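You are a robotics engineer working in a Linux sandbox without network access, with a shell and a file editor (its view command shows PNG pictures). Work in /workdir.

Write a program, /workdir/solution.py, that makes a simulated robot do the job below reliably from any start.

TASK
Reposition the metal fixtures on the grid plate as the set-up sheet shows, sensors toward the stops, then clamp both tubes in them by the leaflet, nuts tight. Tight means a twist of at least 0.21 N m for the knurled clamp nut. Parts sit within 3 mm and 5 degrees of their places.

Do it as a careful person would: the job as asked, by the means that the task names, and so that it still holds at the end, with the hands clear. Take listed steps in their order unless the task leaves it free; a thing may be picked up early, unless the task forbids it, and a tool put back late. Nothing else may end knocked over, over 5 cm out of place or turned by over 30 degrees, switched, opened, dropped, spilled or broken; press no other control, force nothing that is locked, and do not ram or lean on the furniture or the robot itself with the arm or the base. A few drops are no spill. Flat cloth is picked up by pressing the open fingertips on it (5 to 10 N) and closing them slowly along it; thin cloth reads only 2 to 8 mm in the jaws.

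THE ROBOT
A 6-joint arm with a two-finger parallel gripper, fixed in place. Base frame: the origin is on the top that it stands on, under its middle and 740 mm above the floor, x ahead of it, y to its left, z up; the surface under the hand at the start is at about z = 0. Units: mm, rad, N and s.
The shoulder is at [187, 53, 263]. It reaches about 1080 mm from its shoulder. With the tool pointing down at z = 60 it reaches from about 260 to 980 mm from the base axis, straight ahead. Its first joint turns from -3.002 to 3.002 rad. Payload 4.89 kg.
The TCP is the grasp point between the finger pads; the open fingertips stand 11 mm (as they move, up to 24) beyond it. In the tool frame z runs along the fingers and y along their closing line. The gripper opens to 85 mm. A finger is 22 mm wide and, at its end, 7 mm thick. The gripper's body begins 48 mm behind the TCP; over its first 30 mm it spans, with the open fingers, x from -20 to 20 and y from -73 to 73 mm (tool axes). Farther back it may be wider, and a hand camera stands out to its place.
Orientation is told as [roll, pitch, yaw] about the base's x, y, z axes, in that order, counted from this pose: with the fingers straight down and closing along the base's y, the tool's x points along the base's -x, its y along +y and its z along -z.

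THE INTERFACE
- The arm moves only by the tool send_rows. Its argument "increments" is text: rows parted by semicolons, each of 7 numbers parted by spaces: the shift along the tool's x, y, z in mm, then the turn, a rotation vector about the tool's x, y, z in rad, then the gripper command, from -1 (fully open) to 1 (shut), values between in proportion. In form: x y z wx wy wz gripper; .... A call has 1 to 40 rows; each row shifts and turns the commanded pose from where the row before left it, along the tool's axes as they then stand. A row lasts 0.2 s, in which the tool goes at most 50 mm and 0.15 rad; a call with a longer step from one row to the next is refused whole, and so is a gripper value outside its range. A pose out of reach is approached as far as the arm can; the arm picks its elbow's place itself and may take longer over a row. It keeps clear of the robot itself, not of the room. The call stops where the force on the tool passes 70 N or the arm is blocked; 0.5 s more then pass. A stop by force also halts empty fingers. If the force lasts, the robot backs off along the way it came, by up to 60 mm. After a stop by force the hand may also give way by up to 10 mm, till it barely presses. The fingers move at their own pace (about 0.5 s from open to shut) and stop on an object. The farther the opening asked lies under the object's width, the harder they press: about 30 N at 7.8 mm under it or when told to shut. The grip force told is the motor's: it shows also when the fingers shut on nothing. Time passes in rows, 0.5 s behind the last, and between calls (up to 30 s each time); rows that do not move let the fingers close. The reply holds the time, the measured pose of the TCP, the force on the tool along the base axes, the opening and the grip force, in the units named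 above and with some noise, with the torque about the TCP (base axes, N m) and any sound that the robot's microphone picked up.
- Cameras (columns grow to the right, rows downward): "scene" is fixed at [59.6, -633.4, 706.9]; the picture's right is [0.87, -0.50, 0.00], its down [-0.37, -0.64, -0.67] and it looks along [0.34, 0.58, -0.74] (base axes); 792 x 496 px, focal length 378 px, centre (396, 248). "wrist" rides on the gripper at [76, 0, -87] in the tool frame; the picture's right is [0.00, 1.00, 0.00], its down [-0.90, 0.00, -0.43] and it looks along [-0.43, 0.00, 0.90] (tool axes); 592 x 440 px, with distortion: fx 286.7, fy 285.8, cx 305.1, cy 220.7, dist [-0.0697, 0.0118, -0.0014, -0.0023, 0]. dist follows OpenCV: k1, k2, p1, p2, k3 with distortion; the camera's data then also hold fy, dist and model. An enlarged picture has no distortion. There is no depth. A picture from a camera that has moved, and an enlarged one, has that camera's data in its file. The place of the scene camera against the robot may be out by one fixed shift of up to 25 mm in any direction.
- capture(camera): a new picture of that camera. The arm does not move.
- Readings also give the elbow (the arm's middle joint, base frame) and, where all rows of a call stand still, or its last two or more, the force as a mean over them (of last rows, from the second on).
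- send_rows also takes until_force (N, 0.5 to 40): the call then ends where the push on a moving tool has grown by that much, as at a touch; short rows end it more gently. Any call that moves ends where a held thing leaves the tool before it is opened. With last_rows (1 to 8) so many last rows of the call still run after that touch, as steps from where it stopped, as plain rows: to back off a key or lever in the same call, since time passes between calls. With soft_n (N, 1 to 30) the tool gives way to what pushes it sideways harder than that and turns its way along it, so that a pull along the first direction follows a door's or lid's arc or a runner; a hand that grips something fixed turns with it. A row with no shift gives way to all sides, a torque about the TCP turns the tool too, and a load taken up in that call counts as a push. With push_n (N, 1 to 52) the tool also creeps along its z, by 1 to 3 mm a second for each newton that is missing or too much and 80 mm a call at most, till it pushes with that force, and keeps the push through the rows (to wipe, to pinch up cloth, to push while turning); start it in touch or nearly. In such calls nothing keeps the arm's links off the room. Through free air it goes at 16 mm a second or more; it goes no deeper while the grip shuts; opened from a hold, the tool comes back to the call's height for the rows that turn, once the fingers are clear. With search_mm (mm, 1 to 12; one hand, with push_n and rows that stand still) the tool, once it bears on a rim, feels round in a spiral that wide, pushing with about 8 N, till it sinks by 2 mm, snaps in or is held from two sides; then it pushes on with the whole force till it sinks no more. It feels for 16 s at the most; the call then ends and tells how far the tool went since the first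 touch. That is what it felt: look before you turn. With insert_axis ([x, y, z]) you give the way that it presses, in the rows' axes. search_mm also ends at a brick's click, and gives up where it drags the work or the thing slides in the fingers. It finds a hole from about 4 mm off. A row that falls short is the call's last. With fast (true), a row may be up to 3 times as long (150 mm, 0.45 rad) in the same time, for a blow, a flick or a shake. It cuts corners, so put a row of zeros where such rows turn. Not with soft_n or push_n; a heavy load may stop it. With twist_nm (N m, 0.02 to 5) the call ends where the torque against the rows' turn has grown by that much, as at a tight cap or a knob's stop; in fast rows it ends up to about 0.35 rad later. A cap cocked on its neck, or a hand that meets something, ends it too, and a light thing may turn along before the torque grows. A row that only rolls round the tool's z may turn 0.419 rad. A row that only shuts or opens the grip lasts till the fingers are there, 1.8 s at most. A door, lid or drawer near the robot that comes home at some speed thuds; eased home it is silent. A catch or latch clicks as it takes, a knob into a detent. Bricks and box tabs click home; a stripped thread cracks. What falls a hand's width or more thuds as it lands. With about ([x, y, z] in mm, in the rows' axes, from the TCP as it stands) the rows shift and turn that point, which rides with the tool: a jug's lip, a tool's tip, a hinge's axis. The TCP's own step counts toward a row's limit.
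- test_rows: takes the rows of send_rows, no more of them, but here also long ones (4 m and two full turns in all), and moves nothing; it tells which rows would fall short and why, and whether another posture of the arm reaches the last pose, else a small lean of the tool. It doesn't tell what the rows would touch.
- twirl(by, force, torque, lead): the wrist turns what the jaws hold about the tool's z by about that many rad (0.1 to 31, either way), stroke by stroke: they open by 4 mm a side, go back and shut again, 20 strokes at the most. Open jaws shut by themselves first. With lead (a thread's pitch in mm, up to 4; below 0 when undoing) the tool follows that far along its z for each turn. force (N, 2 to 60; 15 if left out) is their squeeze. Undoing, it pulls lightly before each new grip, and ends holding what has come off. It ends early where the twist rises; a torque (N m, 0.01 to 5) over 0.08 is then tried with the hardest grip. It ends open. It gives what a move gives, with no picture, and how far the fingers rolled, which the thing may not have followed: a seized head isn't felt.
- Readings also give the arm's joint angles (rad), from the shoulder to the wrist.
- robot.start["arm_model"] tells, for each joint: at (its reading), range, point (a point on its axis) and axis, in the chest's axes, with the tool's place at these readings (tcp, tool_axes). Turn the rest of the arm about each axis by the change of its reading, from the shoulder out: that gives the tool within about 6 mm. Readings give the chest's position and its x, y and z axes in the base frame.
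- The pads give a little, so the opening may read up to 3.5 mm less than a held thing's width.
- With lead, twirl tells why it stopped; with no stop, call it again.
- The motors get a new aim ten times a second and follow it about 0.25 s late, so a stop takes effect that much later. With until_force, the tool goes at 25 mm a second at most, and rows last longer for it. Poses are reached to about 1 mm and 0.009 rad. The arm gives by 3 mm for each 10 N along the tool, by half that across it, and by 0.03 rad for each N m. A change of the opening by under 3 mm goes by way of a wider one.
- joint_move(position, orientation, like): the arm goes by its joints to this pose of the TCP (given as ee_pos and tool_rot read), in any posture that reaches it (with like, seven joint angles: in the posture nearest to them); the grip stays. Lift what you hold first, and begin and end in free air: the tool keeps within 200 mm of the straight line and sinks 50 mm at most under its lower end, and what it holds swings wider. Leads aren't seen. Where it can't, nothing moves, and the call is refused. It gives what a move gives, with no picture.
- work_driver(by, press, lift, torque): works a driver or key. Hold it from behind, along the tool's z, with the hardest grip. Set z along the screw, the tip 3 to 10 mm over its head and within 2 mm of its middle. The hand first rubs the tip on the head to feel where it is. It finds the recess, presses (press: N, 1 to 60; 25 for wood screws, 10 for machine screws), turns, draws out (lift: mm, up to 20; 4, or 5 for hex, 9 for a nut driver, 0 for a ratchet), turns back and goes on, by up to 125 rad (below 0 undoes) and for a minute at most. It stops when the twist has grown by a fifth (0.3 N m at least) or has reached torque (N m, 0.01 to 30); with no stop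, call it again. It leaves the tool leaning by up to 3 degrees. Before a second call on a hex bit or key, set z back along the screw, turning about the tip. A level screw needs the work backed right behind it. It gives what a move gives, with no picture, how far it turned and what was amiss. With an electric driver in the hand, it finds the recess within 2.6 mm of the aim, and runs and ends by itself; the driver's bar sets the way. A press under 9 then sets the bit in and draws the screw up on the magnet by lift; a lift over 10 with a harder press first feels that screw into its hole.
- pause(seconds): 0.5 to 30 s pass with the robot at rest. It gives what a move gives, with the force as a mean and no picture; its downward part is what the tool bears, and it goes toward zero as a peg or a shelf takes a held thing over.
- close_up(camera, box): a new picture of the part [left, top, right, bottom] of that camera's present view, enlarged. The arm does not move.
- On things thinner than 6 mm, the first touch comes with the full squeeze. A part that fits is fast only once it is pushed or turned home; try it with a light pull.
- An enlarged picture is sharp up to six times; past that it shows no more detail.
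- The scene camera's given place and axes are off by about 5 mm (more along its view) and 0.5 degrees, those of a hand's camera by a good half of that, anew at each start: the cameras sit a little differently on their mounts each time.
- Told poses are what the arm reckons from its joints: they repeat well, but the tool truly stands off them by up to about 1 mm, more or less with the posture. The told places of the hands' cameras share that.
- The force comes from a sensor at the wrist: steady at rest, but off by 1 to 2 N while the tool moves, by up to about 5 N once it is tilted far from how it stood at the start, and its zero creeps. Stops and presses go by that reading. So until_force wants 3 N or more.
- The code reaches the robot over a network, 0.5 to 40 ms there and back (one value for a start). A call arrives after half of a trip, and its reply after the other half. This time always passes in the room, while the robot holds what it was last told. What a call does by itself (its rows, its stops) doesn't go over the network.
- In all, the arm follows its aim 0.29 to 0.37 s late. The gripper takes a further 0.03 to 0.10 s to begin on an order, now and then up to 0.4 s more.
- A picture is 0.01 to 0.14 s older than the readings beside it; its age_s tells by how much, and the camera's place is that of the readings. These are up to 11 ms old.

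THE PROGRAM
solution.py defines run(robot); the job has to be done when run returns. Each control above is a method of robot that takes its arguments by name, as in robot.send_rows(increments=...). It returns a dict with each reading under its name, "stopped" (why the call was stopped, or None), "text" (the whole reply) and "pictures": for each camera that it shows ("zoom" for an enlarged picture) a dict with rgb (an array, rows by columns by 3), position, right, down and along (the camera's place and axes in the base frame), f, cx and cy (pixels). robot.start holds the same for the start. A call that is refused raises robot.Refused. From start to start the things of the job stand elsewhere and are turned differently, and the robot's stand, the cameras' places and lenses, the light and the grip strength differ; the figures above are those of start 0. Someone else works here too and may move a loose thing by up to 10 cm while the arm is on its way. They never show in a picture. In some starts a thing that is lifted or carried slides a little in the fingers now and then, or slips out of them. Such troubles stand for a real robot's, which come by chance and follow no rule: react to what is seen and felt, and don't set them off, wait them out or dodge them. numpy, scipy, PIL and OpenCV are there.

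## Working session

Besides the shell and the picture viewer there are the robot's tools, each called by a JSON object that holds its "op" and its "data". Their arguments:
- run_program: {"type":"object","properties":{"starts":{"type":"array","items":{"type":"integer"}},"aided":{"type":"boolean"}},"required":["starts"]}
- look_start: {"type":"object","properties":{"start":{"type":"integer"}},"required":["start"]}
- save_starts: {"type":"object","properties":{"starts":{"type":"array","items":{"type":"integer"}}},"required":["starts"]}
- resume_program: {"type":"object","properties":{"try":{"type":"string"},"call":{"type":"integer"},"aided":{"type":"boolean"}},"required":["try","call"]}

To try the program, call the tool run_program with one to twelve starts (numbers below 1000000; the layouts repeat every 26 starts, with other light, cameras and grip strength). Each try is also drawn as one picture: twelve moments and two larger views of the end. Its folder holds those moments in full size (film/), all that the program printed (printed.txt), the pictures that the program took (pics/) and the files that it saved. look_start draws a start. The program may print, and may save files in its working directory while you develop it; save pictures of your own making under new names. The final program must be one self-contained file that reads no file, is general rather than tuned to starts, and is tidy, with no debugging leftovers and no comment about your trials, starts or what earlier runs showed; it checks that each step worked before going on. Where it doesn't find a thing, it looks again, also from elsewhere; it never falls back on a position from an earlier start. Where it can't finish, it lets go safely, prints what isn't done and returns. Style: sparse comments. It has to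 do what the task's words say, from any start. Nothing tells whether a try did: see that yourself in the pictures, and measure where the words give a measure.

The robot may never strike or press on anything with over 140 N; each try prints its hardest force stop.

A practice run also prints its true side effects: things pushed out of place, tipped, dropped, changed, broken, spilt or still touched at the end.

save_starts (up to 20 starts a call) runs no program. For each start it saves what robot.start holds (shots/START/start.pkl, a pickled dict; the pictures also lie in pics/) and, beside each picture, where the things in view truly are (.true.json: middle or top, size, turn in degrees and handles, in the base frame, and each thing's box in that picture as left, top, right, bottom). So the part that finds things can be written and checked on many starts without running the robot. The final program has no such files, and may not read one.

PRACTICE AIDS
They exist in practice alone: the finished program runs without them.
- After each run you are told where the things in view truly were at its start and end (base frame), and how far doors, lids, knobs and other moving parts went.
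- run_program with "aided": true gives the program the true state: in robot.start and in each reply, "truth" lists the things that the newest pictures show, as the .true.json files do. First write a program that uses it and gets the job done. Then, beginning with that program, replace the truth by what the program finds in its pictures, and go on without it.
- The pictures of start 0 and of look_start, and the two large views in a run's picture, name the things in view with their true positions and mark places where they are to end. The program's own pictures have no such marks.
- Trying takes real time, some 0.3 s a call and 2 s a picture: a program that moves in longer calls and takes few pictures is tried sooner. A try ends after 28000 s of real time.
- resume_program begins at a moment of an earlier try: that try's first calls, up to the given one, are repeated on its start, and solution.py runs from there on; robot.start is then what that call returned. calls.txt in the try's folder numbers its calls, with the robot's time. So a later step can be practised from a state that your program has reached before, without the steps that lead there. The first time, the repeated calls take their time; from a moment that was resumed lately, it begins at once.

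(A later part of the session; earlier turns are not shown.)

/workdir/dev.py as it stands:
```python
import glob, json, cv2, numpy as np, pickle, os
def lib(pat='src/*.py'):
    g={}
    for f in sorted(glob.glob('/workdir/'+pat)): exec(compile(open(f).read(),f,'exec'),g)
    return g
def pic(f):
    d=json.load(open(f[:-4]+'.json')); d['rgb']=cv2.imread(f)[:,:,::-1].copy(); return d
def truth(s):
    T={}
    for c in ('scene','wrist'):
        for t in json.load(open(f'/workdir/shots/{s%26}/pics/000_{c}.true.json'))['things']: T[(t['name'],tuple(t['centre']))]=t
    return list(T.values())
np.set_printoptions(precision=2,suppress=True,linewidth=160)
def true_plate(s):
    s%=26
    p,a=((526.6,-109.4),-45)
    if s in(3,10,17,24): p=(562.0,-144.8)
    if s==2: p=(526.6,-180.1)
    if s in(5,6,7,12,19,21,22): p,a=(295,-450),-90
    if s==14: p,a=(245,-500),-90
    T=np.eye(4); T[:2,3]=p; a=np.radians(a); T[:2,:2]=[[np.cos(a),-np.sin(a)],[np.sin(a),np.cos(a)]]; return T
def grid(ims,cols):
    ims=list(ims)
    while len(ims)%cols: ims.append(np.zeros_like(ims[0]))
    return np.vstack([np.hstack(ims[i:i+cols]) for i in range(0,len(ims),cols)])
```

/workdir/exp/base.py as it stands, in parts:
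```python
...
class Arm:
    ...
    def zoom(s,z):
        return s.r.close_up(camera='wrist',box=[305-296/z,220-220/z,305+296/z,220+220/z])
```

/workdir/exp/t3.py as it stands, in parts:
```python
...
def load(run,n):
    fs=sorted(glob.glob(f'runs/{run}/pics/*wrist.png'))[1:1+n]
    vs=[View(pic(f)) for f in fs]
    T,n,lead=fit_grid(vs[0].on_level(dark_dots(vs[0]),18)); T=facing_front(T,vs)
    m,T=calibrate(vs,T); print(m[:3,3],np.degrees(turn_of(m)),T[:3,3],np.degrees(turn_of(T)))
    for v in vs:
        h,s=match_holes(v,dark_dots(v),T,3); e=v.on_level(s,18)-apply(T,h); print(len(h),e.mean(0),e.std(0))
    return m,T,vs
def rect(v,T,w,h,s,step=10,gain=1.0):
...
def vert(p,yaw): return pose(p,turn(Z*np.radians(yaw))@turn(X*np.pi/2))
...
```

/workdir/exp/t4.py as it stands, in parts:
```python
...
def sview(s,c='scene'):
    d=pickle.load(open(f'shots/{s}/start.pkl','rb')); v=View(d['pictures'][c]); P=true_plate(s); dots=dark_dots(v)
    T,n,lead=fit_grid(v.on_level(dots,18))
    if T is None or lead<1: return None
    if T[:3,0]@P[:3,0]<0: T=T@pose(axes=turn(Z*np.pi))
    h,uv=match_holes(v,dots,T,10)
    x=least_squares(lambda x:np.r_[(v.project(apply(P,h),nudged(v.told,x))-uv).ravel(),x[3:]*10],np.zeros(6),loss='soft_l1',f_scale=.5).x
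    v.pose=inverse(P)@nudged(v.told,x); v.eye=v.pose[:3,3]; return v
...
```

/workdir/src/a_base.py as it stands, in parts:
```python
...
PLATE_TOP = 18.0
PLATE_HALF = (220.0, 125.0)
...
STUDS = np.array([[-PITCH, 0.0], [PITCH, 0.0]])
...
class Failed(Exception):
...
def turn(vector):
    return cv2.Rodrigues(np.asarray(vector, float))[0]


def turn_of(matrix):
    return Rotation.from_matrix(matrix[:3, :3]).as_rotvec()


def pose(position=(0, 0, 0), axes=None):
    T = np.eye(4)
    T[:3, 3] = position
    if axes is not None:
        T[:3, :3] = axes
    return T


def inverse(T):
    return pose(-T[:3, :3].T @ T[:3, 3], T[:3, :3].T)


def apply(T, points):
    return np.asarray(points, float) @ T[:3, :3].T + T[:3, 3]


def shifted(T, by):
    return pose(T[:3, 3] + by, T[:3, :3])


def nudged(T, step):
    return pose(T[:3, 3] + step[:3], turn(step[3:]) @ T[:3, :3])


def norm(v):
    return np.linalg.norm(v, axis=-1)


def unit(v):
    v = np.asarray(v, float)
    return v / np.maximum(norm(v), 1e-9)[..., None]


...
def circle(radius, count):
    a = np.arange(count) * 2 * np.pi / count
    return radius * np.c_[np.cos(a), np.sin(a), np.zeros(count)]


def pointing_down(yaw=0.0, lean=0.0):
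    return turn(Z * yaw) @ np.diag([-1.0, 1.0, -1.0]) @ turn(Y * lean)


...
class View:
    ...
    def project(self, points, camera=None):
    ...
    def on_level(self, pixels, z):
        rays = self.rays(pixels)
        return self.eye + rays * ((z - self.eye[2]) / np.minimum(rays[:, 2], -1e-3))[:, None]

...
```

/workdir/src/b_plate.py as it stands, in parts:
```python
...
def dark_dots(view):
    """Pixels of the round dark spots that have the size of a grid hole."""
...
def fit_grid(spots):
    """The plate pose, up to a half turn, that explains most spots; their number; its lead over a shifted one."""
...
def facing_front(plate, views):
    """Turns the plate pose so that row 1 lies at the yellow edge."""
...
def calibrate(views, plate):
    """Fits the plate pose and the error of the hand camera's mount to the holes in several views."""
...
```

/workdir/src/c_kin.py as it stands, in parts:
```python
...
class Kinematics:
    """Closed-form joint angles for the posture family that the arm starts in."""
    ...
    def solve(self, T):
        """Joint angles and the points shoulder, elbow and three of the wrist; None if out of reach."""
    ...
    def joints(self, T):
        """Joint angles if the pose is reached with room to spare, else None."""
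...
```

View /workdir/tmp/a.png

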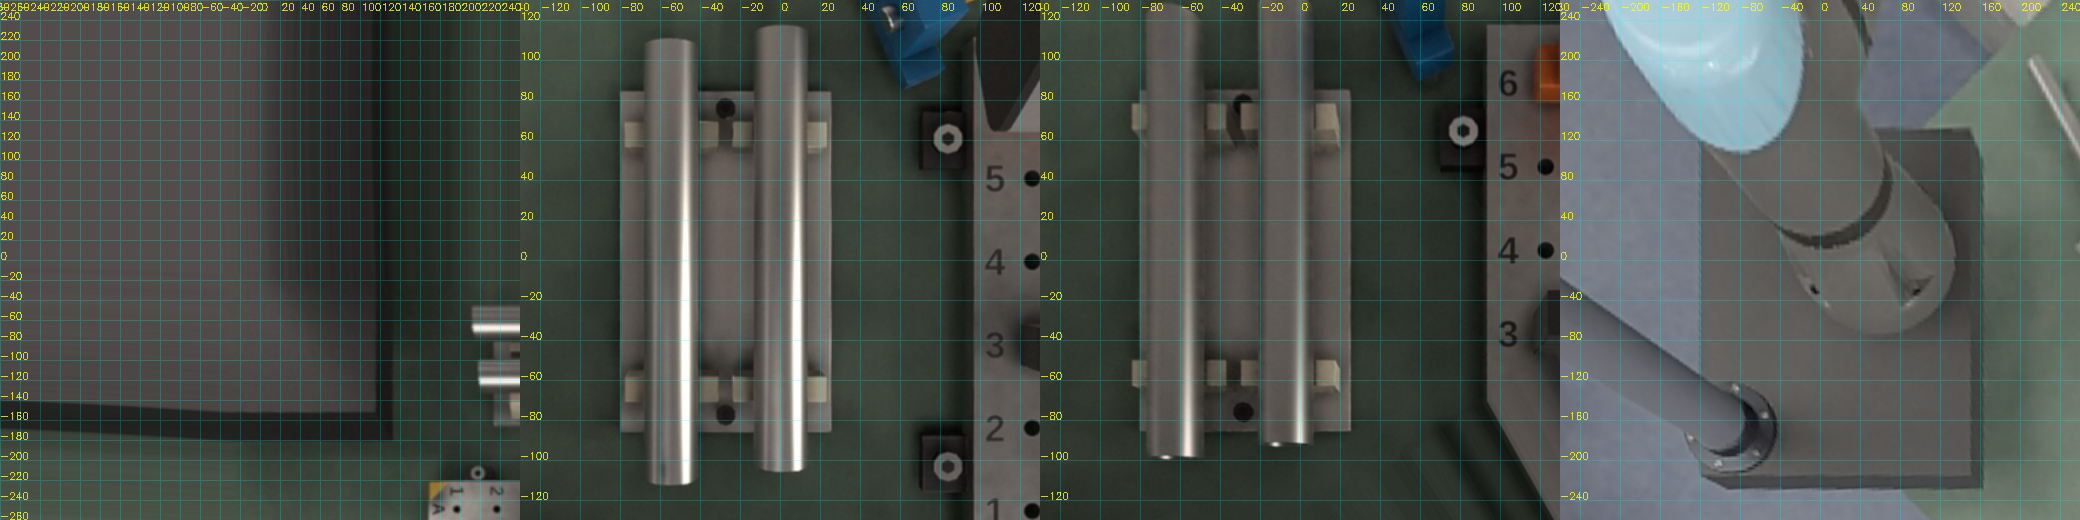

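```bash
cd /workdir && ./py exp/t5.py | grep '^42'; tail -3 runs/006_start11/printed.txt | sed "s/'truth.*//" | cut -c1-700; cat > exp/t6.py <<'E'
from dev import *
globals().update(lib())
from exp.t3 import rect,vert
from exp.t4 import sview
s=sview(11); cam=true_plate(11)@s.pose
fs=sorted(glob.glob('runs/006_start11/pics/*zoom.png')); p=s.told[:3,3]+[330,330,-230]
ims=[]
for f in fs:
    v=View(pic(f)); v.pose=cam
    ims.append(rect(v,vert(p+Z*60,-45),220,220,2,20,2.2))
cv2.imwrite('tmp/a.png',grid(ims[:4],4))
E
./py exp/t6.py
```

```text
426.1055877366649 [-449.31  351.99  260.17] 303.40586185911985 31.07456891108238
426.1055877366649 [-23.22 342.09 265.16] 301.9859845615868 29.199497602460323
427.7934003824736 [ 79.49  12.76 371.08] 405.029852673404 25.248911028699677
427.7934003824736 [508.15 338.36 259.08] 302.41439982993995 30.620208361448245
{'stopped': None, 'text': 'would fall short: row 2, 3 (row 2: joint 6 at its end (1 is at the shoulder); short by 2.0 mm and 0.489 rad; another posture of the arm reaches the last pose)', 'would fall short': 'row 2, 3 (row 2: joint 6 at its end (1 is at the shoulder); short by 2.0 mm and 0.489 rad; another posture of the arm reaches the last pose)', 
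{'stopped': None, 'text': 'every row is in reach', 'every row is in reach': '', 
{'stopped': None, 'text': "t: 14.5\nee_pos: [399.3, -157.5, 322.0]\ntool_rot: [-0.004, 0.0, 2.419]\ncontact_force: [0.3, -0.4, -0.7]\nwrist_torque: [0.06, 0.05, 0.0]\nwidth: 42.1\nfinger_force: 0.2\njoint angles: [-0.803, -0.307, 0.0, 2.149, 1.84, 1.567, 3.061]\nelbow: [-23.9, 97.8, 667.8]\nout of reach, approached as far as the arm can: row 6 (row 6: joint 6 at its end (1 is at the shoulder); short by 1.0 mm and 0.297 rad)\njoints allow a turn about the tool's z of: [0.0, -6.109]\nchest position: [-0.2, 0.0, 262.9]\nchest axes: [[1.0, 0.0, 0.0], [0.0, 1.0, 0.0], [0.0, 0.0, 1.0]]", 't': 14.5, 'ee_pos': [399.3, -157.5, 322.0], 'tool_rot': [-0.004, 0.0, 2.419], 'contact_force': [0.3, -0.4, -0.
```

View /workdir/tmp/a.png

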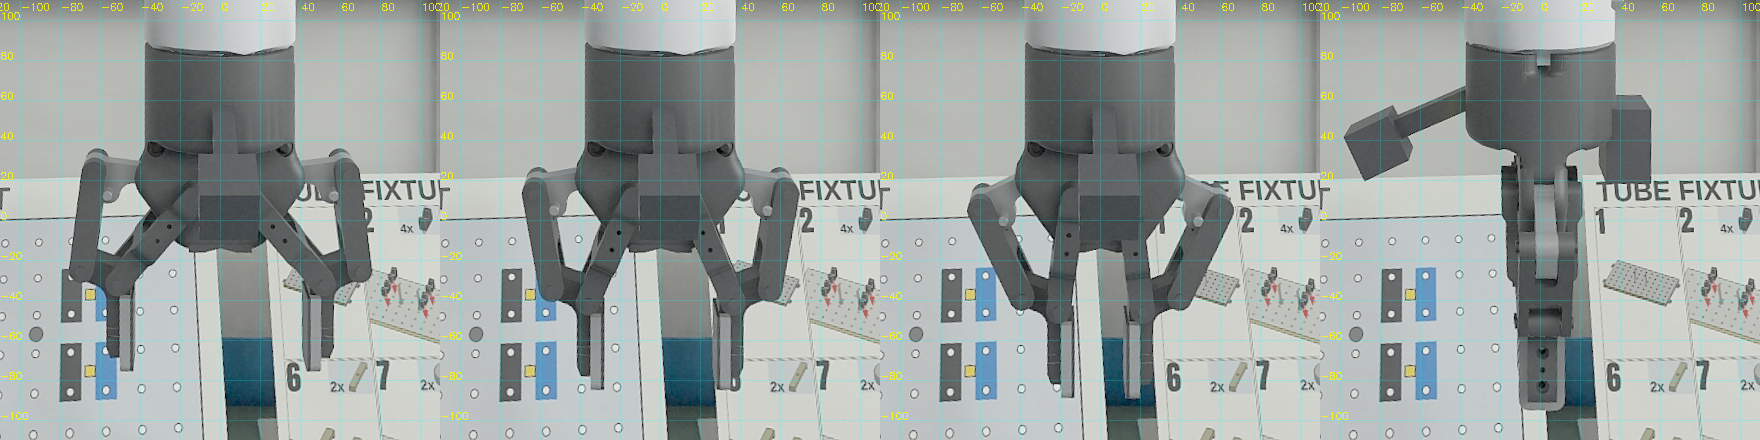

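```bash
cd /workdir
sed -i 's/^PLATE_HALF = .*/PLATE_HALF = (225.0, 125.0)/' src/a_base.py
cat > src/b0_shapes.py <<'E'
# ---------------------------------------------------------------- boxes, for clearance and sight lines

def box(x, y, z):
    """One box as an array of 1 x 3 x 5: three axes, the middle and the half sizes."""
    spans = np.array([(-s, s) if np.isscalar(s) else sorted(s) for s in (x, y, z)], float)
    return np.c_[np.eye(3), spans.mean(1), np.diff(spans)[:, 0] / 2][None]


def join(*groups):
    return np.concatenate((np.zeros((0, 3, 5)),) + groups)


def placed(T, boxes):
    out = boxes.copy()
    out[:, :, :4] = T[:3, :3] @ boxes[:, :, :4]
    out[:, :, 3] += T[:3, 3]
    return out


def octagon(radius, z):
    return join(*[placed(pose(axes=turn(Z * k * np.pi / 4)), box(radius, 0.41 * radius, z)) for k in range(4)])


def bar(start, end, radius):
    along = unit(end - start)
    side = unit(np.cross(along, Z if abs(along[2]) < 0.9 else X))
    return placed(pose(start, np.c_[side, np.cross(along, side), along]),
                  box(radius, radius, (-radius, norm(end - start) + radius)))


def clearance(first, second, cap=30.0):
    """The least gap between two groups of boxes, by separating axes."""
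    offset = first[:, None, :, 3] - second[None, :, :, 3]
    local = np.abs(np.einsum("abk,bkj->abj", offset, second[:, :, :3]))
    near = norm(np.maximum(local - second[:, :, 4], 0)) - norm(first[:, :, 4])[:, None] < cap
    i, j = np.nonzero(near)
    if not len(i):
        return cap
    a, b = first[i, :, :3].transpose(0, 2, 1), second[j, :, :3].transpose(0, 2, 1)
    crossed = np.cross(a[:, :, None], b[:, None]).reshape(-1, 9, 3)
    axes = np.concatenate([a, b, unit(crossed + 1e-6 * a[:, :1])], 1)
    gap = (np.abs(axes @ offset[i, j, :, None]) - np.abs(axes @ first[i, :, :3]) @ first[i, :, 4:]
           - np.abs(axes @ second[j, :, :3]) @ second[j, :, 4:])
    return min(cap, gap.max(1).min())


def hidden(points, eye, boxes):
    if not len(boxes) or not len(points):
        return np.zeros(len(points), bool)
    middle = points.mean(0)
    sight = unit(eye - middle)
    offset = boxes[:, :, 3] - middle
    aside = norm(offset - np.clip(offset @ sight, 0, norm(eye - middle))[:, None] * sight)
    boxes = boxes[aside < norm(boxes[:, :, 4]) + norm(points - middle).max()]
    start = (points - boxes[:, None, :, 3]) @ boxes[:, :, :3]
    way = (eye - points) @ boxes[:, :, :3] + 1e-9
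    half = boxes[:, None, :, 4] * np.sign(way)
    enter, leave = ((-half - start) / way).max(2), ((half - start) / way).min(2)
    return (np.maximum(enter, 0) < np.minimum(leave, 1)).any(0)


def fingertip(width):
    """How far the fingertips stand beyond the TCP."""
    return 24.0 + 57.15 * (np.sqrt(1 - (width / 114.3 - 0.103) ** 2) - 0.9947)


def finger_boxes(width):
    tip, inner = fingertip(width), width / 2
    return join(*[box(half, (s * inner, s * (inner + thick)), z) for s in (-1, 1) for half, thick, z in (
        (11, 7.5, (tip - 6, tip)), (11, 14, (tip - 42, tip - 6)), (17, 32, (-48, tip - 42)))])


PALM = join(box(20, 60, (-48, -35)), box(21, 74, (-98, -48)), octagon(41, (-200, -88)),
            box((40, 102), 17, (-126, -80)), box((-56, -30), 20, (-126, -80)))
ROBOT_FOOT = join(box((-122, 153), (-220, 136), (0, 102)), placed(pose((60, 0, 0)), octagon(85, (100, 340))),
                  placed(pose((-80, -175, 0)), box(45, 45, (100, 1400))))
BENCH = box(3000, 3000, (-200, 0))


# ---------------------------------------------------------------- the parts

def block(x, y, z):
    b = box(x, y, z)[0]
    return b[:, 3] + b[:, 4] * np.array(list(itertools.product((-1, 1), repeat=3)))


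def prism(half_x, outline):
    return np.array([[s * half_x, y, z] for s in (-1, 1) for y, z in outline], float)


def lathe(*profile):
    return np.vstack([circle(radius, 32) + Z * z for radius, z in profile])


class Shape:
    """A union of convex solids, with points along its edges for fitting it to pictures."""

    def __init__(self, solids, boxes, rests, trim=(), rims=(), rounding=0.0, spacing=3.0, symmetry=()):
        self.solids, self.boxes, self.rounding = solids, boxes, rounding
        self.symmetry = [pose()] + [pose(axes=turn(axis * np.pi)) for axis in symmetry]
        hulls = [ConvexHull(s) for s in list(solids) + list(trim)]
        self.planes = [np.unique(h.equations.round(5), axis=0) for h in hulls]
        self.corners = np.vstack([h.points for h in hulls])
        body = np.vstack(solids)
        self.middle = (body.min(0) + body.max(0)) / 2
        self.radius = norm(self.corners - self.middle).max()
        self.rests = [self.resting(pose(axes=turn(np.radians(r)))) for r in rests]
        rows = []
        for k, hull in enumerate(hulls):
            for face, neighbours in enumerate(hull.neighbors):
                for other in neighbours[neighbours > face]:
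                    n1, n2 = hull.equations[[face, other], :3]
                    if n1 @ n2 > 0.9999:
                        continue
                    a, b = hull.points[np.intersect1d(hull.simplices[face], hull.simplices[other])]
                    count = max(1, round(norm(b - a) / spacing))
                    rows += [np.r_[a + (b - a) * (i + 0.5) / count, unit(b - a), n1, n2, norm(b - a) / count, k]
                             for i in range(count)]
        rows = np.array(rows)
        for k, planes in enumerate(self.planes):
            rows = rows[(rows[:, 13] == k) | ((rows[:, :3] @ planes[:, :3].T + planes[:, 3]).max(1) > 0.05)]
        for radius, z, side in rims:
            rows = np.vstack([rows] + [np.r_[p + Z * z, unit(np.cross(Z, p)), Z * side, Z * side, radius * 0.4, -1]
                                       for p in circle(radius, 16)])
        self.points, self.along, self.normal1, self.normal2 = np.split(rows[:, :12], 4, axis=1)
        self.length, self.owner = rows[:, 12], rows[:, 13].astype(int)
        self.sharp = ((self.normal1 * self.normal2).sum(1) < 0.8) | (self.owner < 0)

    def lowest(self, T):
        return apply(T, self.corners)[:, 2].min()

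    def resting(self, T, level=0.0):
        return shifted(T, Z * (level - self.lowest(T)))

    def visible(self, T, eye):
        """Indices of the edge points that an eye sees, and which of them lie on an outline."""
        way = apply(inverse(T), eye) - self.points
        front1, front2 = (way * self.normal1).sum(1) > 0, (way * self.normal2).sum(1) > 0
        outline = front1 ^ front2
        index = np.flatnonzero(outline | (front1 & front2 & self.sharp))
        for k, planes in enumerate(self.planes if len(self.planes) > 1 else ()):
            rate = way[index] @ planes[:, :3].T + 1e-9
            cross = -(self.points[index] @ planes[:, :3].T + planes[:, 3] + 0.1) / rate
            enter, leave = np.where(rate < 0, cross, 0).max(1), np.where(rate > 0, cross, 1).min(1)
            index = index[(enter >= leave) | (self.owner[index] == k)]
        return index, outline[index]


PIN = 13.0
TUBE_LEVEL = PLATE_TOP + 37.7
STUD_TOP = 109.0
ALONG_X = pose(axes=turn(Y * np.pi / 2))
CARD_LEAN = pose(axes=turn(X * np.radians(-30)))


def make_shapes():
    pins = [lathe((2.3, -PIN), (3.8, 1.5 - PIN), (3.8, 0)) + Y * y for y in (-20, 20)]
    pin_boxes = join(box(3.5, (-23.5, -16.5), (-PIN, 0)), box(3.5, (16.5, 23.5), (-PIN, 0)))
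    post = [block(10, 26, (0, 12)), block(10, 15, (12, 62))]
    post_boxes = join(box(10, 26, (0, 12)), box(10, 15, (12, 62)))
    barrel = pose((0, 0, 37.7)) @ ALONG_X
    probe = [apply(barrel, lathe((6, 10), (6, 26))), apply(barrel, lathe((6, -16), (6, -10)))]
    cradle = [block((x - 23, x + 23), (y - 6, y + 6), (4, 28)) for x in (-25.5, 25.5) for y in (-60, 60)]
    return {
        "vee": Shape([block(10, 26, (0, 21))] + [prism(10, [(s, 21), (16 * s, 36), (26 * s, 36), (26 * s, 21)])
                                                 for s in (-1, 1)],
                     join(box(10, 26, (0, 21)), box(10, (-26, -14), (21, 36)), box(10, (14, 26), (21, 36)),
                          pin_boxes),
                     [(0, 0, 0), (0, 90, 0), (90, 0, 0), (180, 0, 0)], pins, rounding=0.3, symmetry=[Z]),
        "stop": Shape(post, join(post_boxes, pin_boxes), [(0, 0, 0), (0, 90, 0), (102.4, 0, 0), (180, 0, 0)],
                      pins, rounding=1.2, symmetry=[Z]),
        "sensor": Shape(post, join(post_boxes, box((-16, 26), 6, (31.7, 43.7)), box((10, 14), 10, (29, 46.4)),
                                   pin_boxes),
                        [(0, 0, 0), (0, 63.6, 0), (0, -79.3, 0), (102.4, 0, 0), (-102.4, 0, 0), (180, 0, 0)],
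                        pins + probe, rounding=1.2),
        "tube": Shape([apply(ALONG_X, lathe((12.5, -100), (12.5, 100)))], placed(ALONG_X, octagon(12.5, 100)),
                      [(0, 0, 0)], spacing=5.0, symmetry=[Z]),
        "strap": Shape([block(11, 62, (0, 12))] + [prism(11, [(54 * s, 0), (56 * s, -8), (62 * s, -8), (62 * s, 0)])
                                                   for s in (-1, 1)],
                       join(box(11, 62, (0, 12)), box(11, (-62, -54), (-8, 0)), box(11, (54, 62), (-8, 0))),
                       [(0, 0, 0), (0, 90, 0), (0, 180, 0)], rims=[(4.8, 12, 1), (4.8, 0, -1)], rounding=0.3,
                       symmetry=[Z]),
        "washer": Shape([lathe((12, -4), (12, 4))], octagon(12, 4), [(0, 0, 0), (90, 0, 0)],
                        rims=[(5.0, 4, 1), (5.0, -4, -1)], rounding=1.0, symmetry=[X]),
        "nut": Shape([lathe((16, 7), (16, 20)), lathe((10, 0), (10, 7))], join(octagon(16, (7, 20)), box(9, 9, (0, 7))),
                     [(0, 0, 0), (180, 0, 0), (90, 0, 0)], rims=[(4.5, 20, 1), (4.5, 0, -1)], rounding=1.0),
        "rack": Shape([block(53, 85, (0, 4))], join(box(53, 85, (0, 4)), box(49, (-67, -53), (4, 30)),
                                                   box(49, (53, 67), (4, 30))),
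                      [(0, 0, 0)], cradle, spacing=5.0, symmetry=[Z]),
        "card": Shape([apply(CARD_LEAN, block(214, (0, 0.5), (0, 303)))],
                      join(placed(CARD_LEAN, box(214, (0, 60), (0, 303))), box(200, (100, 180), (0, 170))),
                      [(0, 0, 0)], spacing=12.0),
    }


SHAPES = make_shapes()
COUNT = {"vee": 4, "stop": 2, "sensor": 2, "tube": 2, "strap": 2, "washer": 2, "nut": 2}
FIXTURES = ("vee", "stop", "sensor")
ROUND = {"tube": X, "washer": Z, "nut": Z}
PLATE_BOX = box(*PLATE_HALF, (0, PLATE_TOP))
TAB_BOXES = join(*[box((225 * s, 250 * s), (y - 14, y + 14), (0, 17)) for s in (-1, 1) for y in (-80, 80)])
STUD_BOXES = join(*[box((x - r, x + r), r, (PLATE_TOP, top)) for x, _ in STUDS
                    for r, top in ((4, STUD_TOP), (8, PLATE_TOP + 7))])


class Thing:
    def __init__(self, kind, T):
        self.kind, self.shape, self.pose = kind, SHAPES[kind], T

    @property
    def middle(self):
        return apply(self.pose, self.shape.middle)

    @property
    def boxes(self):
        return placed(self.pose, self.shape.boxes)


E
cat > src/d_arm.py <<'E'
# ---------------------------------------------------------------- moving

def line(start, end, step=40.0, angle=0.13):
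    way, swing = end[:3, 3] - start[:3, 3], turn_of(end @ inverse(start))
    count = max(1, int(np.ceil(max(norm(way) / step, norm(swing) / angle))))
    return [nudged(start, np.r_[way, swing] * (i + 1) / count) for i in range(count)]


class Arm:
    def __init__(self, robot):
        self.robot = robot
        self.reach = Kinematics(robot.start)
        self.grip = -1.0
        self.load = join()
        self.read(robot.start)
        self.aim = self.tool

    def read(self, reply):
        self.reply = reply
        self.tool = pose(reply["ee_pos"], Rotation.from_euler("xyz", reply["tool_rot"]).as_matrix() @ pointing_down())
        self.force = np.array(reply["contact_force"], float)
        self.width = reply["width"]

    def boxes(self, T, width=None, links=True):
        hand = placed(T, join(finger_boxes(self.width if width is None else width), PALM))
        solved = self.reach.solve(T) if links else None
        if solved is None:
            return hand
        _, elbow, first, second, third = solved[1]
        return join(hand, bar(0.5 * (elbow + first), first, 45), bar(first, second, 48), bar(second, third, 48))

    def gap(self, T, obstacles, cap=30.0):
        return clearance(join(self.boxes(T), placed(T, self.load)), obstacles, cap)

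    def follow(self, poses, rest=0, **options):
        """Goes through the poses, a row each. False if it was stopped or fell short."""
        poses = list(poses) or [self.aim]
        poses += poses[-1:] * rest
        for first in range(0, len(poses), 40):
            rows = []
            for T in poses[first:first + 40]:
                step = inverse(self.aim) @ T
                rows.append(" ".join(f"{v:.5f}" for v in (*step[:3, 3], *turn_of(step), self.grip)))
                self.aim = T
            self.read(self.robot.send_rows(increments="; ".join(rows), **options))
            trace("rows", len(rows), options, self.tool[:3, 3], (self.tool - self.aim)[:3, 3], self.force, self.width, self.reply["stopped"], extra(self.reply))  # DEV
            if self.reply["stopped"] or "out of reach" in self.reply["text"]:
                self.aim = self.tool
                return False
        return True

    def settle(self, T, within=0.2):
        """Takes out what the arm is off from a pose in free air."""
        for _ in range(3):
            self.aim = self.tool
            if norm(T[:3, 3] - self.tool[:3, 3]) < within and norm(turn_of(T @ inverse(self.tool))) < within / 55:
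                break
            if not self.follow(line(self.aim, T, 10.0), rest=1):
                break

    def set_width(self, width):
        self.grip = float(np.clip(1 - width / 42.5, -1, 1))
        self.follow([], rest=1)

    def route(self, start, end, obstacles, margin=14.0):
        """The lowest path that rises, swings about the base and sinks clear of the obstacles."""
        a, b = self.reach.coordinates(start), self.reach.coordinates(end)
        if a is None or b is None:
            return None
        ends = [min(margin, self.gap(T, obstacles)) - 1.5 for T in (start, end)]
        for height in min(a[2], b[2]) + np.array([0, 20, 40, 60, 80, 100, 130, 160, 200, 250, 310, 380]):
            up, over = a.copy(), b.copy()
            up[2], over[2] = max(a[2], height), max(b[2], height)
            path = []
            for leg, least in (((up, over), margin), ((a, up), ends[0]), ((over, b), ends[1])):
                poses = self.reach.sweep(*leg)
                if not all(self.reach.solve(T) is not None and self.gap(T, obstacles, margin + 1) > least
                           for T in poses):
                    break
                path.append(poses[1::2] + poses[-1:])
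            else:
                return path[1] + path[0] + path[2]
        return None

    def travel(self, T, obstacles, via=None):
        """False if something stopped the arm on its way."""
        self.aim = self.tool
        path = self.route(self.aim, T, obstacles)
        if path is None and via is not None:
            legs = self.route(self.aim, via, obstacles), self.route(via, T, obstacles)
            path = None if None in legs else legs[0] + legs[1]
        if path is None:
            raise Failed("no clear path")
        if not self.follow(path):
            return False
        self.settle(T, 3.0)
        return True


E
python3 - <<'E'
s=open('/workdir/src/c_kin.py').read().rstrip()+'''

    def coordinates(self, T):
        """Swing, radius of the wrist, height of the TCP and the wrist's three angles."""
        solved = self.solve(T)
        if solved is None:
            return None
        q, points = solved
        radius = (points[4] - self.root) @ [np.cos(q[0]), np.sin(q[0]), 0]
        return np.array([q[0], radius, T[2, 3], q[1] + q[2] - q[3], q[4], q[5]])

    def pose_at(self, coordinates):
        swing, radius, height, pitch, lean, roll = coordinates
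        out, across = turn(Z * swing).T[:2]
        neck = -np.cos(pitch) * out + np.sin(pitch) * Z
        tool_z = np.cos(lean) * across + np.sin(lean) * np.cross(neck, across)
        axes = np.c_[neck, np.cross(tool_z, neck), tool_z] @ turn(Z * roll)
        rise = height - self.hand * tool_z[2] + self.neck * neck[2] - self.root[2]
        longest = np.sqrt(max((self.upper + self.fore - 3) ** 2 - rise ** 2, 0)) + self.neck * np.cos(pitch)
        tcp = self.root + min(radius, longest) * out + self.side * across + self.hand * tool_z
        return pose((tcp[0], tcp[1], height), axes)

    def sweep(self, start, end):
        """Poses from one set of coordinates to another, two for each row of the motion."""
        if np.allclose(start, end):
            return []
        count = 2
        while True:
            poses = [self.pose_at(start + (end - start) * i / count) for i in range(count + 1)]
            steps = [inverse(a) @ b for a, b in zip(poses, poses[1:])]
            longest = max(max(norm(s[:3, 3]) / 21, np.arccos(min(1, (np.trace(s) - 2) / 2)) / 0.07) for s in steps)
            if longest <= 1:
                return poses[1:]
            count = 2 * int(np.ceil(count * longest / 2))


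'''
open('/workdir/src/c_kin.py','w').write(s)
E
cat > src/a_dev.py <<'E'
import time  # DEV
np.set_printoptions(precision=2, suppress=True, linewidth=200)  # DEV
LOG = []  # DEV
def trace(*a):  # DEV
    if not LOG: LOG.extend([open("log.txt", "w"), time.time()])  # DEV
    print("%5.0f" % (time.time() - LOG[1]), *[round(float(v), 2) if isinstance(v, float) else v for v in a], file=LOG[0], flush=True)  # DEV
def extra(r):  # DEV
    return [l for l in r["text"].split("\n") if l.split(":")[0] not in ("ee_pos", "tool_rot", "contact_force", "width", "joint angles", "elbow", "chest position", "chest axes", "joints allow a turn about the tool's z of") and not l.startswith("stopped")]  # DEV
E
```

```text
(no output)
```

```bash
cd /workdir && cat > src/f_eyes.py <<'E'
# ---------------------------------------------------------------- the hand camera

FREE_SIGHT = unit([0.0, -0.31, 1.0])
UNSEEN = box(3000, 3000, (0, 262))


class Eyes:
    def __init__(self, robot, arm):
        self.robot, self.arm = robot, arm
        self.lens = View(robot.start["pictures"]["wrist"])
        self.mount = inverse(arm.tool) @ self.lens.told
        self.mount_error = pose()

    def camera(self, tool):
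        return tool @ self.mount @ self.mount_error

    def take(self, target=None, radius=None):
        """The whole picture, or an enlarged one of a ball about the target."""
        if target is None:
            picture = self.robot.capture(camera="wrist")["pictures"]["wrist"]
        else:
            ball = target + radius * np.vstack([np.eye(3), -np.eye(3)]) @ self.camera(self.arm.tool)[:3, :3].T
            pixels = self.lens.project(ball, self.camera(self.arm.tool))
            half = self.lens.size / 2 * np.clip((np.ptp(pixels, axis=0) / self.lens.size).max(), 1 / 6, 0.98)
            middle = np.clip((pixels.min(0) + pixels.max(0)) / 2, half, self.lens.size - half)
            window = [round(float(v), 1) for v in (*(middle - half), *(middle + half))]
            picture = self.robot.close_up(camera="wrist", box=window)["pictures"]["zoom"]
        view = View(picture, self.mount_error)
        view.tool = self.arm.tool
        view.hand = placed(view.tool, join(finger_boxes(self.arm.width), PALM[:2]))
        keep(view)  # DEV
        return view

    def stations(self, target, distance, toward, obstacles, roll=None, apart=(), screens=None):
        """Tool poses that show the target beside the fingers, the best first."""
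        reach = self.arm.reach
        now = reach.solve(self.arm.tool)[0]
        sight = self.mount[:3, :3] @ FREE_SIGHT
        directions = [unit(toward), Z] + [unit(Z + side) for t in (0.25, 0.55, 0.95) for side in circle(t, 12)]
        found = []
        for direction in directions:
            eye = target + direction * distance
            cost = 4 * norm(direction - unit(toward))
            cost += sum(12 * max(0.0, 0.6 - norm(direction - unit(other - target))) for other in apart)
            if screens is not None:
                cost += 10 * hidden(screens[0], eye, screens[1]).mean()
            for yaw in np.arange(12) * np.pi / 6:
                axes = pointing_down(yaw)
                pivot = np.cross(axes @ sight, -direction)
                axes = turn(unit(pivot) * np.arcsin(norm(pivot))) @ axes
                T = pose(eye - axes @ self.mount[:3, 3], axes)
                q = reach.joints(T)
                if q is not None:
                    twist = 0.35 * abs(q[5] - now[5]) if roll is None else 2 * abs(q[5] - roll)
                    found.append((cost + twist + 1.5 * norm(axes[:, 2] + Z), T))
        found.sort(key=lambda item: item[0])
        return (T for _, T in found if self.arm.gap(T, obstacles) > 18)


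E
cat >> src/a_dev.py <<'E'
VIEWS = []  # DEV
def keep(view):  # DEV
    import pickle  # DEV
    d = dict(view.__dict__); d["rgb"] = cv2.imencode(".jpg", d["rgb"], [1, 97, cv2.IMWRITE_JPEG_SAMPLING_FACTOR, 0x111111])[1]  # DEV
    pickle.dump(d, open("views.pkl", "ab")); trace("VIEW", len(VIEWS)); view.n = len(VIEWS); VIEWS.append(0)  # DEV
E
cat > exp/job0.py <<'E'
class Job:
    def __init__(self, robot):
        self.robot = robot
        self.arm = Arm(robot)
        self.eyes = Eyes(robot, self.arm)

    def go_look(self, target, distance, toward, obstacles, **wishes):
        for T in itertools.islice(self.eyes.stations(target, distance, toward, obstacles, **wishes), 6):
            try:
                if self.arm.travel(T, obstacles):
                    self.arm.follow([])
                    return True
            except Failed:
                continue
        return False

    def find_plate(self):
        views = [View(p) for p in self.robot.start["pictures"].values()]
        fits = [fit_grid(v.on_level(d, PLATE_TOP)) for v in views for d in [dark_dots(v)] if len(d)]
        plate = max(fits, key=lambda f: f[1] + 3 * f[2])[0]
        seen = []
        for roll in (-2.2, -0.7, 0.8, 2.3):
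            if self.go_look(apply(plate, (0, 0, PLATE_TOP)), 420, Z, UNSEEN, roll=roll):
                seen.append(self.eyes.take())
        plate = fit_grid(np.vstack([v.on_level(dark_dots(v), PLATE_TOP) for v in seen]))[0]
        self.eyes.mount_error, plate = calibrate(seen, plate)
        self.plate = facing_front(plate, seen + views)
        trace("plate", self.plate[:3, 3], np.degrees(turn_of(self.plate)), self.eyes.mount_error[:3, 3])
        for y, xs in ((70, (-400, -200, 0, 200, 400)), (-170, (400, 200, 0, -200))):
            for x in xs:
                target = apply(self.plate, (x, y, 10))
                if self.go_look(target, 430, Z, join(UNSEEN, ROBOT_FOOT)):
                    self.eyes.take(target, 178)

def run(robot):
    Job(robot).find_plate()
E
cat src/a_base.py src/a_dev.py src/b0_shapes.py src/b_plate.py src/c_kin.py src/d_arm.py src/f_eyes.py exp/job0.py > solution.py
cat >> dev.py <<'E'
def run_dir(n): return glob.glob(f'/workdir/runs/{int(n):03d}_*')[0]
def load_views(n,View):
    f=open(run_dir(n)+'/views.pkl','rb'); out=[]
    while True:
        try: d=pickle.load(f)
        except EOFError: return out
        v=View.__new__(View); v.__dict__.update(d); v.rgb=cv2.imdecode(d['rgb'],1); v.n=len(out); out.append(v)
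E
```

```text
(no output)
```

{"op": "run_program", "data": {"starts": [14]}}

```text
start 14: the program ran to its end; ended at 52 s after 39 calls; force stops 0; side effects: none; picture: runs/007_start14/film.png
truly, at the start (base frame, mm): vee fixture middle [205.0, -300.0, 30.0], turned -90.0 degrees; vee fixture middle [225.0, -680.0, 30.0], turned -180.0 degrees; vee fixture middle [305.0, -320.0, 30.0], turned -180.0 degrees; vee fixture middle [305.0, -680.0, 30.0], turned -180.0 degrees; end stop middle [345.0, -320.0, 43.0], turned -180.0 degrees; end stop middle [345.0, -680.0, 43.0], turned -180.0 degrees; sensor post middle [128.0, -512.0, 43.0], turned 110.0 degrees; sensor post middle [271.0, -916.0, 38.0], turned -108.0 degrees; cut tube middle [265.0, -127.0, 31.0], turned 0.0 degrees; cut tube middle [271.0, -178.0, 31.0], turned 0.0 degrees; clamp strap middle [298.0, -783.0, 10.0], turned 71.0 degrees; thick washer middle [70.0, -932.0, 4.0], turned 124.0 degrees; clamp strap middle [150.0, -784.0, 10.0], turned -91.0 degrees; thick washer middle [359.0, -881.0, 4.0], turned -134.0 degrees; knurled clamp nut middle [6.0, -777.0, 10.0], turned -28.0 degrees; knurled clamp nut middle [158.0, -920.0, 10.0], turned 149.0 degrees
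truly, at the end (base frame, mm): vee fixture middle [205.0, -300.0, 30.0], turned -90.0 degrees; vee fixture middle [225.0, -680.0, 30.0], turned -180.0 degrees; vee fixture middle [305.0, -320.0, 30.0], turned -180.0 degrees; vee fixture middle [305.0, -680.0, 30.0], turned -180.0 degrees; end stop middle [345.0, -320.0, 43.0], turned -180.0 degrees; end stop middle [345.0, -680.0, 43.0], turned -180.0 degrees; sensor post middle [128.0, -512.0, 43.0], turned 110.0 degrees; sensor post middle [271.0, -916.0, 38.0], turned -108.0 degrees; cut tube middle [265.0, -127.0, 31.0], turned 0.0 degrees; cut tube middle [271.0, -178.0, 31.0], turned 0.0 degrees; clamp strap middle [298.0, -783.0, 10.0], turned 71.0 degrees; thick washer middle [70.0, -932.0, 4.0], turned 124.0 degrees; clamp strap middle [150.0, -784.0, 10.0], turned -91.0 degrees; thick washer middle [359.0, -881.0, 4.0], turned -134.0 degrees; knurled clamp nut middle [6.0, -777.0, 10.0], turned -28.0 degrees; knurled clamp nut middle [158.0, -920.0, 10.0], turned 149.0 degrees
```

```bash
cd /workdir && ls runs/007_start14; df -h . | tail -1; cut -c1-110 runs/007_start14/log.txt | grep -v VIEW | tail -22; ./py -c "
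from dev import *
g=lib(); vs=load_views(7,g['View'])
cv2.imwrite('tmp/a.png',grid([cv2.resize(v.rgb[:,:,::-1],None,fx=.6,fy=.6,interpolation=3) for v in vs],5))"
```

```text
calls.txt
film
film.png
log.txt
pics
printed.txt
solution.py
views.pkl
/dev/vda        252G  1.5G   80G   2% /
    5 rows 1 {} [ 169.  -528.4  341. ] [0.1 0.  0. ] [ 0.4 -0.1  0.1] 85.1 None ['t: 12.9', 'mean force: [0.41
    8 rows 13 {} [ 192.7 -443.4  340.9] [ 0.12 -0.79  0.34] [ 0.  -0.8  0.2] 85.1 None ['t: 16.4', 'wrist_torq
    8 rows 1 {} [ 192.7 -443.5  340.9] [ 0.  -0.1  0. ] [ 0.1 -0.7  0.4] 85.1 None ['t: 17.3', 'mean force: [0
    9 plate [ 244.96 -500.27    0.  ] [ -0.    -0.   -90.84] [-1.34  0.93  1.72]
   11 rows 12 {} [265.6 -69.1 343.2] [-0.14  0.33  0.64] [ 0.1 -0.4  0.3] 85.1 None ['t: 21.2', 'wrist_torque:
   11 rows 1 {} [265.7 -69.4 343.3] [ 0.1 -0.3  0.1] [ 0.3 -0.3  0.2] 85.1 None ['t: 22.1', 'mean force: [0.08
   13 rows 6 {} [ 261.5 -269.   343.3] [-1.3   0.41  0.74] [ 0.1 -0.1  0.2] 85.1 None ['t: 24.1', 'wrist_torqu
   13 rows 1 {} [ 261.5 -268.7  343.3] [0.  0.3 0. ] [0.1 0.1 0.1] 85.1 None ['t: 25.0', 'mean force: [0.1, -0
   15 rows 6 {} [ 259.8 -469.9  341.4] [-0.05 -0.51 -1.16] [0.  0.  0.2] 85.1 None ['t: 27.0', 'wrist_torque: 
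   16 rows 1 {} [ 259.8 -470.   341.4] [ 0.  -0.1  0. ] [-0.2 -0.4  0.5] 85.1 None ['t: 27.9', 'mean force: [-
   17 rows 6 {} [ 257.1 -669.   343.3] [0.19 0.37 0.74] [ 0.  -0.4  0.7] 85.1 None ['t: 29.9', 'wrist_torque: 
   17 rows 1 {} [ 257.2 -669.   343.2] [ 0.1  0.  -0.1] [ 0.1 -0.2  0.2] 85.1 None ['t: 30.8', 'mean force: [0
   19 rows 6 {} [ 277.7 -846.3  343. ] [ 0.4  -0.23  0.44] [ 0.  -0.4  0.4] 85.1 None ['t: 32.8', 'wrist_torqu
   20 rows 1 {} [ 277.6 -846.3  343.2] [-0.1  0.   0.2] [0.1 0.1 0.5] 85.1 None ['t: 33.7', 'mean force: [0.1,
   21 rows 7 {} [  37.3 -840.8  342.8] [-0.03  1.74  0.24] [ 0.  -0.4  0.3] 85.1 None ['t: 35.9', 'wrist_torqu
   21 rows 1 {} [  37.7 -840.9  342.7] [ 0.4 -0.1 -0.1] [-0.1 -0.3  0.3] 85.1 None ['t: 36.8', 'mean force: [0
   23 rows 6 {} [  17.7 -666.1  343. ] [ 0.76 -0.26  0.44] [ 0.1 -0.4  0.2] 85.1 None ['t: 38.8', 'wrist_torqu
   24 rows 1 {} [  17.7 -666.2  343. ] [ 0.  -0.1  0. ] [ 0.1 -0.5  0.2] 85.1 None ['t: 39.7', 'mean force: [0
   27 rows 34 {} [ 106.7 -552.4  343.5] [-0.04  0.55  0.94] [ 0.1 -0.2  0.2] 85.1 None ['t: 47.6', 'wrist_torq
   28 rows 1 {} [ 106.7 -552.4  343.6] [0.  0.  0.1] [ 0.2 -0.2  0.1] 85.1 None ['t: 48.5', 'mean force: [0.21
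   30 rows 7 {} [ 132.1 -329.1  342.3] [-0.92  0.6  -0.26] [-0.2 -0.2 -0.1] 85.1 None ['t: 50.7', 'wrist_torqu
   30 rows 1 {} [ 131.7 -329.3  342.2] [-0.4 -0.2 -0.1] [ 0.  -0.3 -0.1] 85.1 None ['t: 51.6', 'mean force: [-Traceback (most recent call last):
  File "<string>", line 4, in <module>
    cv2.imwrite('tmp/a.png',grid([cv2.resize(v.rgb[:,:,::-1],None,fx=.6,fy=.6,interpolation=3) for v in vs],5))
                            ~~~~^^^^^^^^^^^^^^^^^^^^^^^^^^^^^^^^^^^^^^^^^^^^^^^^^^^^^^^^^^^^^^^^^^^^^^^^^^^^^^
  File "/workdir/dev.py", line 25, in grid
    return np.vstack([np.hstack(ims[i:i+cols]) for i in range(0,len(ims),cols)])
                      ~~~~~~~~~^^^^^^^^^^^^^^^
    return _nx.concatenate(arrs, 1, dtype=dtype, casting=casting)
           ~~~~~~~~~~~~~~~^^^^^^^^^^^^^^^^^^^^^^^^^^^^^^^^^^^^^^^
ValueError: all the input array dimensions except for the concatenation axis must match exactly, but along dimension 0, the array at index 0 has size 264 and the array at index 4 has size 266
```

View /workdir/tmp/a.png

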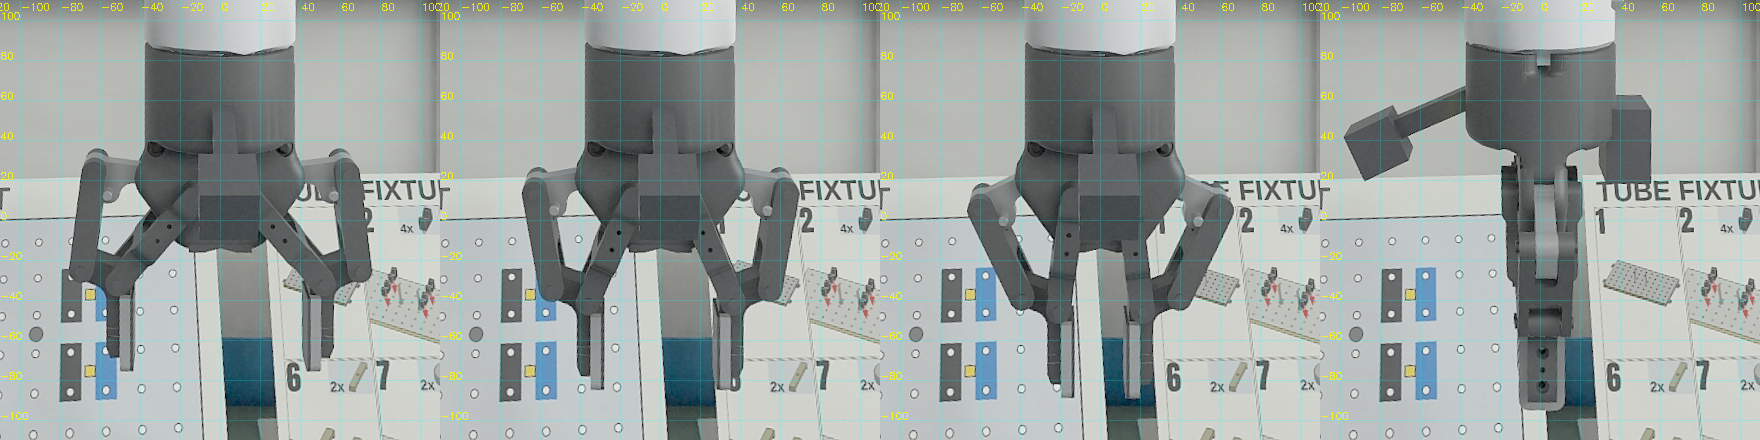

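```bash
cd /workdir && python3 - <<'E'
s=open('dev.py').read()
s=s.replace("    ims=list(ims)\n","    ims=list(ims); h=max(i.shape[0] for i in ims); w=max(i.shape[1] for i in ims)\n    ims=[cv2.copyMakeBorder(np.ascontiguousarray(i),0,h-i.shape[0],0,w-i.shape[1],0) for i in ims]\n")
open('dev.py','w').write(s)
E
cat > exp/t7.py <<'E'
from dev import *
globals().update(lib())
from exp.t3 import rect
from exp.t4 import sview
ims=[]
for s in (0,10,5,9):
    v=sview(s); v.pose=true_plate(s)@v.pose; v.eye=v.pose[:3,3]
    ims.append(rect(v,pose([-80,-170,100]),200,200,1.5,20,1.8))
cv2.imwrite('tmp/b.png',grid(ims,4))
vs=load_views(7,View)
cv2.imwrite('tmp/a.png',grid([cv2.resize(v.rgb[:,:,::-1],None,fx=.5,fy=.5,interpolation=3) for v in vs[2:]]+ims,5))
E
./py exp/t7.py
```

```text
(no output)
```

View /workdir/tmp/a.png

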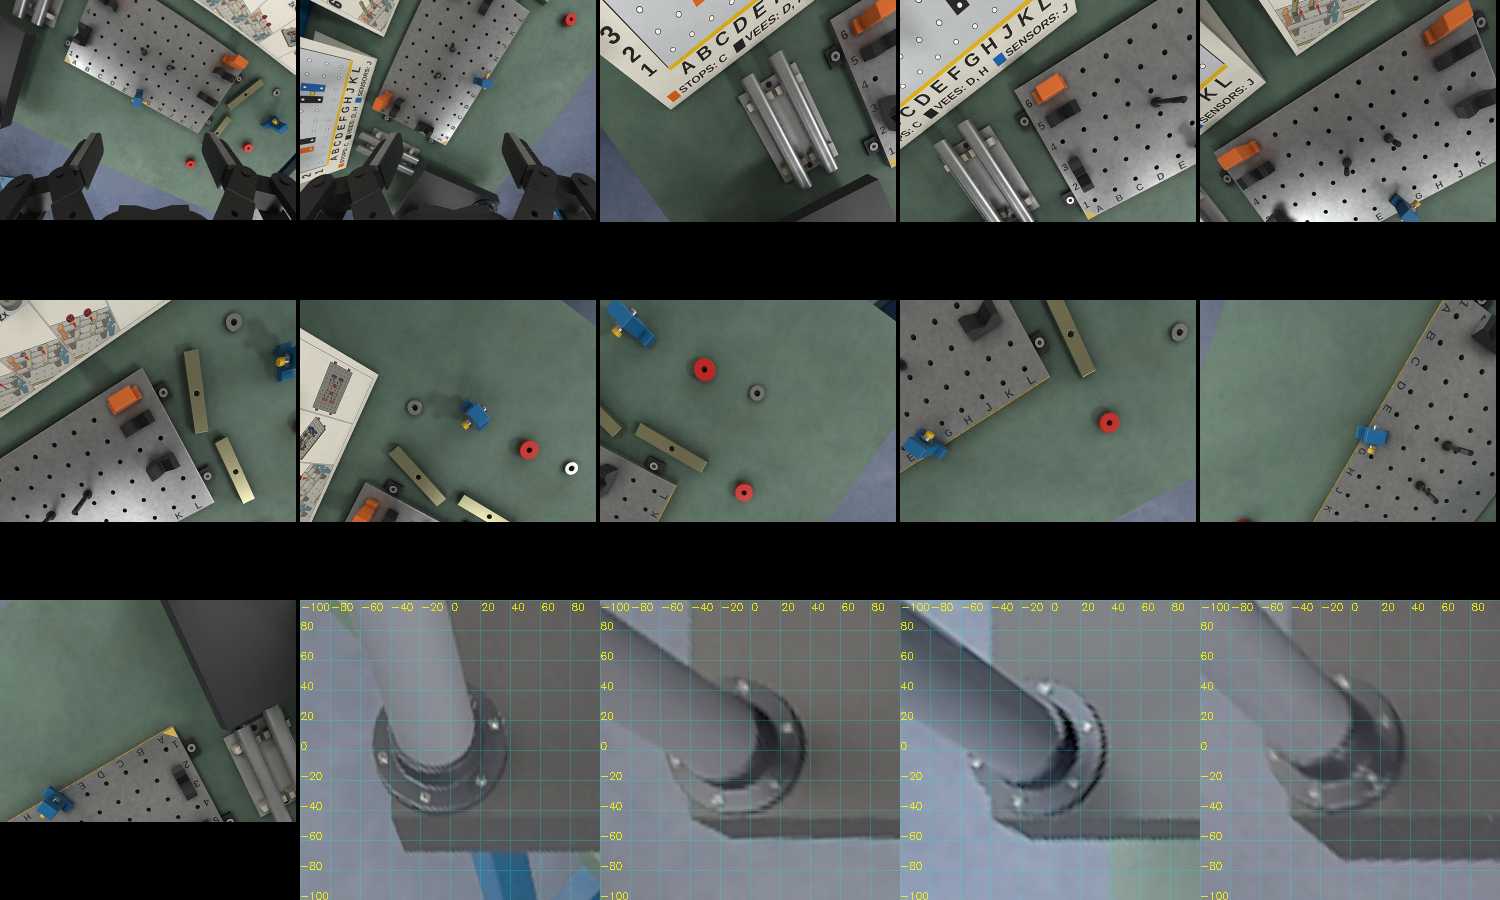

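```bash
cd /workdir && python3 - <<'E'
import re
def sub(f,a,b):
    s=open(f).read(); assert a in s,(f,a); open(f,'w').write(s.replace(a,b))
sub('src/b0_shapes.py','placed(pose((-80, -175, 0)), box(45, 45, (100, 1400)))','placed(pose((-88, -167, 0)), octagon(27, (100, 1400)))')
sub('src/d_arm.py','bar(0.5 * (elbow + first), first, 45), bar(first, second, 48), bar(second, third, 48)','bar(0.5 * (elbow + first), first, 36), bar(first, second, 44), bar(second, third, 44)')
sub('exp/job0.py','''for roll in (-2.2, -0.7, 0.8, 2.3):
            if self.go_look(apply(plate, (0, 0, PLATE_TOP))''','''for roll, x, y in ((-2.2, -130, 50), (-0.7, 130, 50), (0.8, 130, -50), (2.3, -130, -50)):
            if self.go_look(apply(plate, (x, y, PLATE_TOP))''')
sub('exp/job0.py','target, 430,','target, 470,')
sub('exp/job0.py','''self.eyes.take(target, 178)
''','''seen.append(self.eyes.take(target, 196))
        for roll, x in ((0.8, -60), (-2.2, 60)):
            if self.go_look(apply(self.plate, (x, -30, 18)), 240, Z, box(3000, 3000, 115), roll=roll):
                seen.append(self.eyes.take())
        m, p = calibrate(seen, self.plate)
        trace("plate", p[:3, 3], np.degrees(turn_of(p)), m[:3, 3])
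''')
E
cat src/a_base.py src/a_dev.py src/b0_shapes.py src/b_plate.py src/c_kin.py src/d_arm.py src/f_eyes.py exp/job0.py > solution.py
```

```text
(no output)
```

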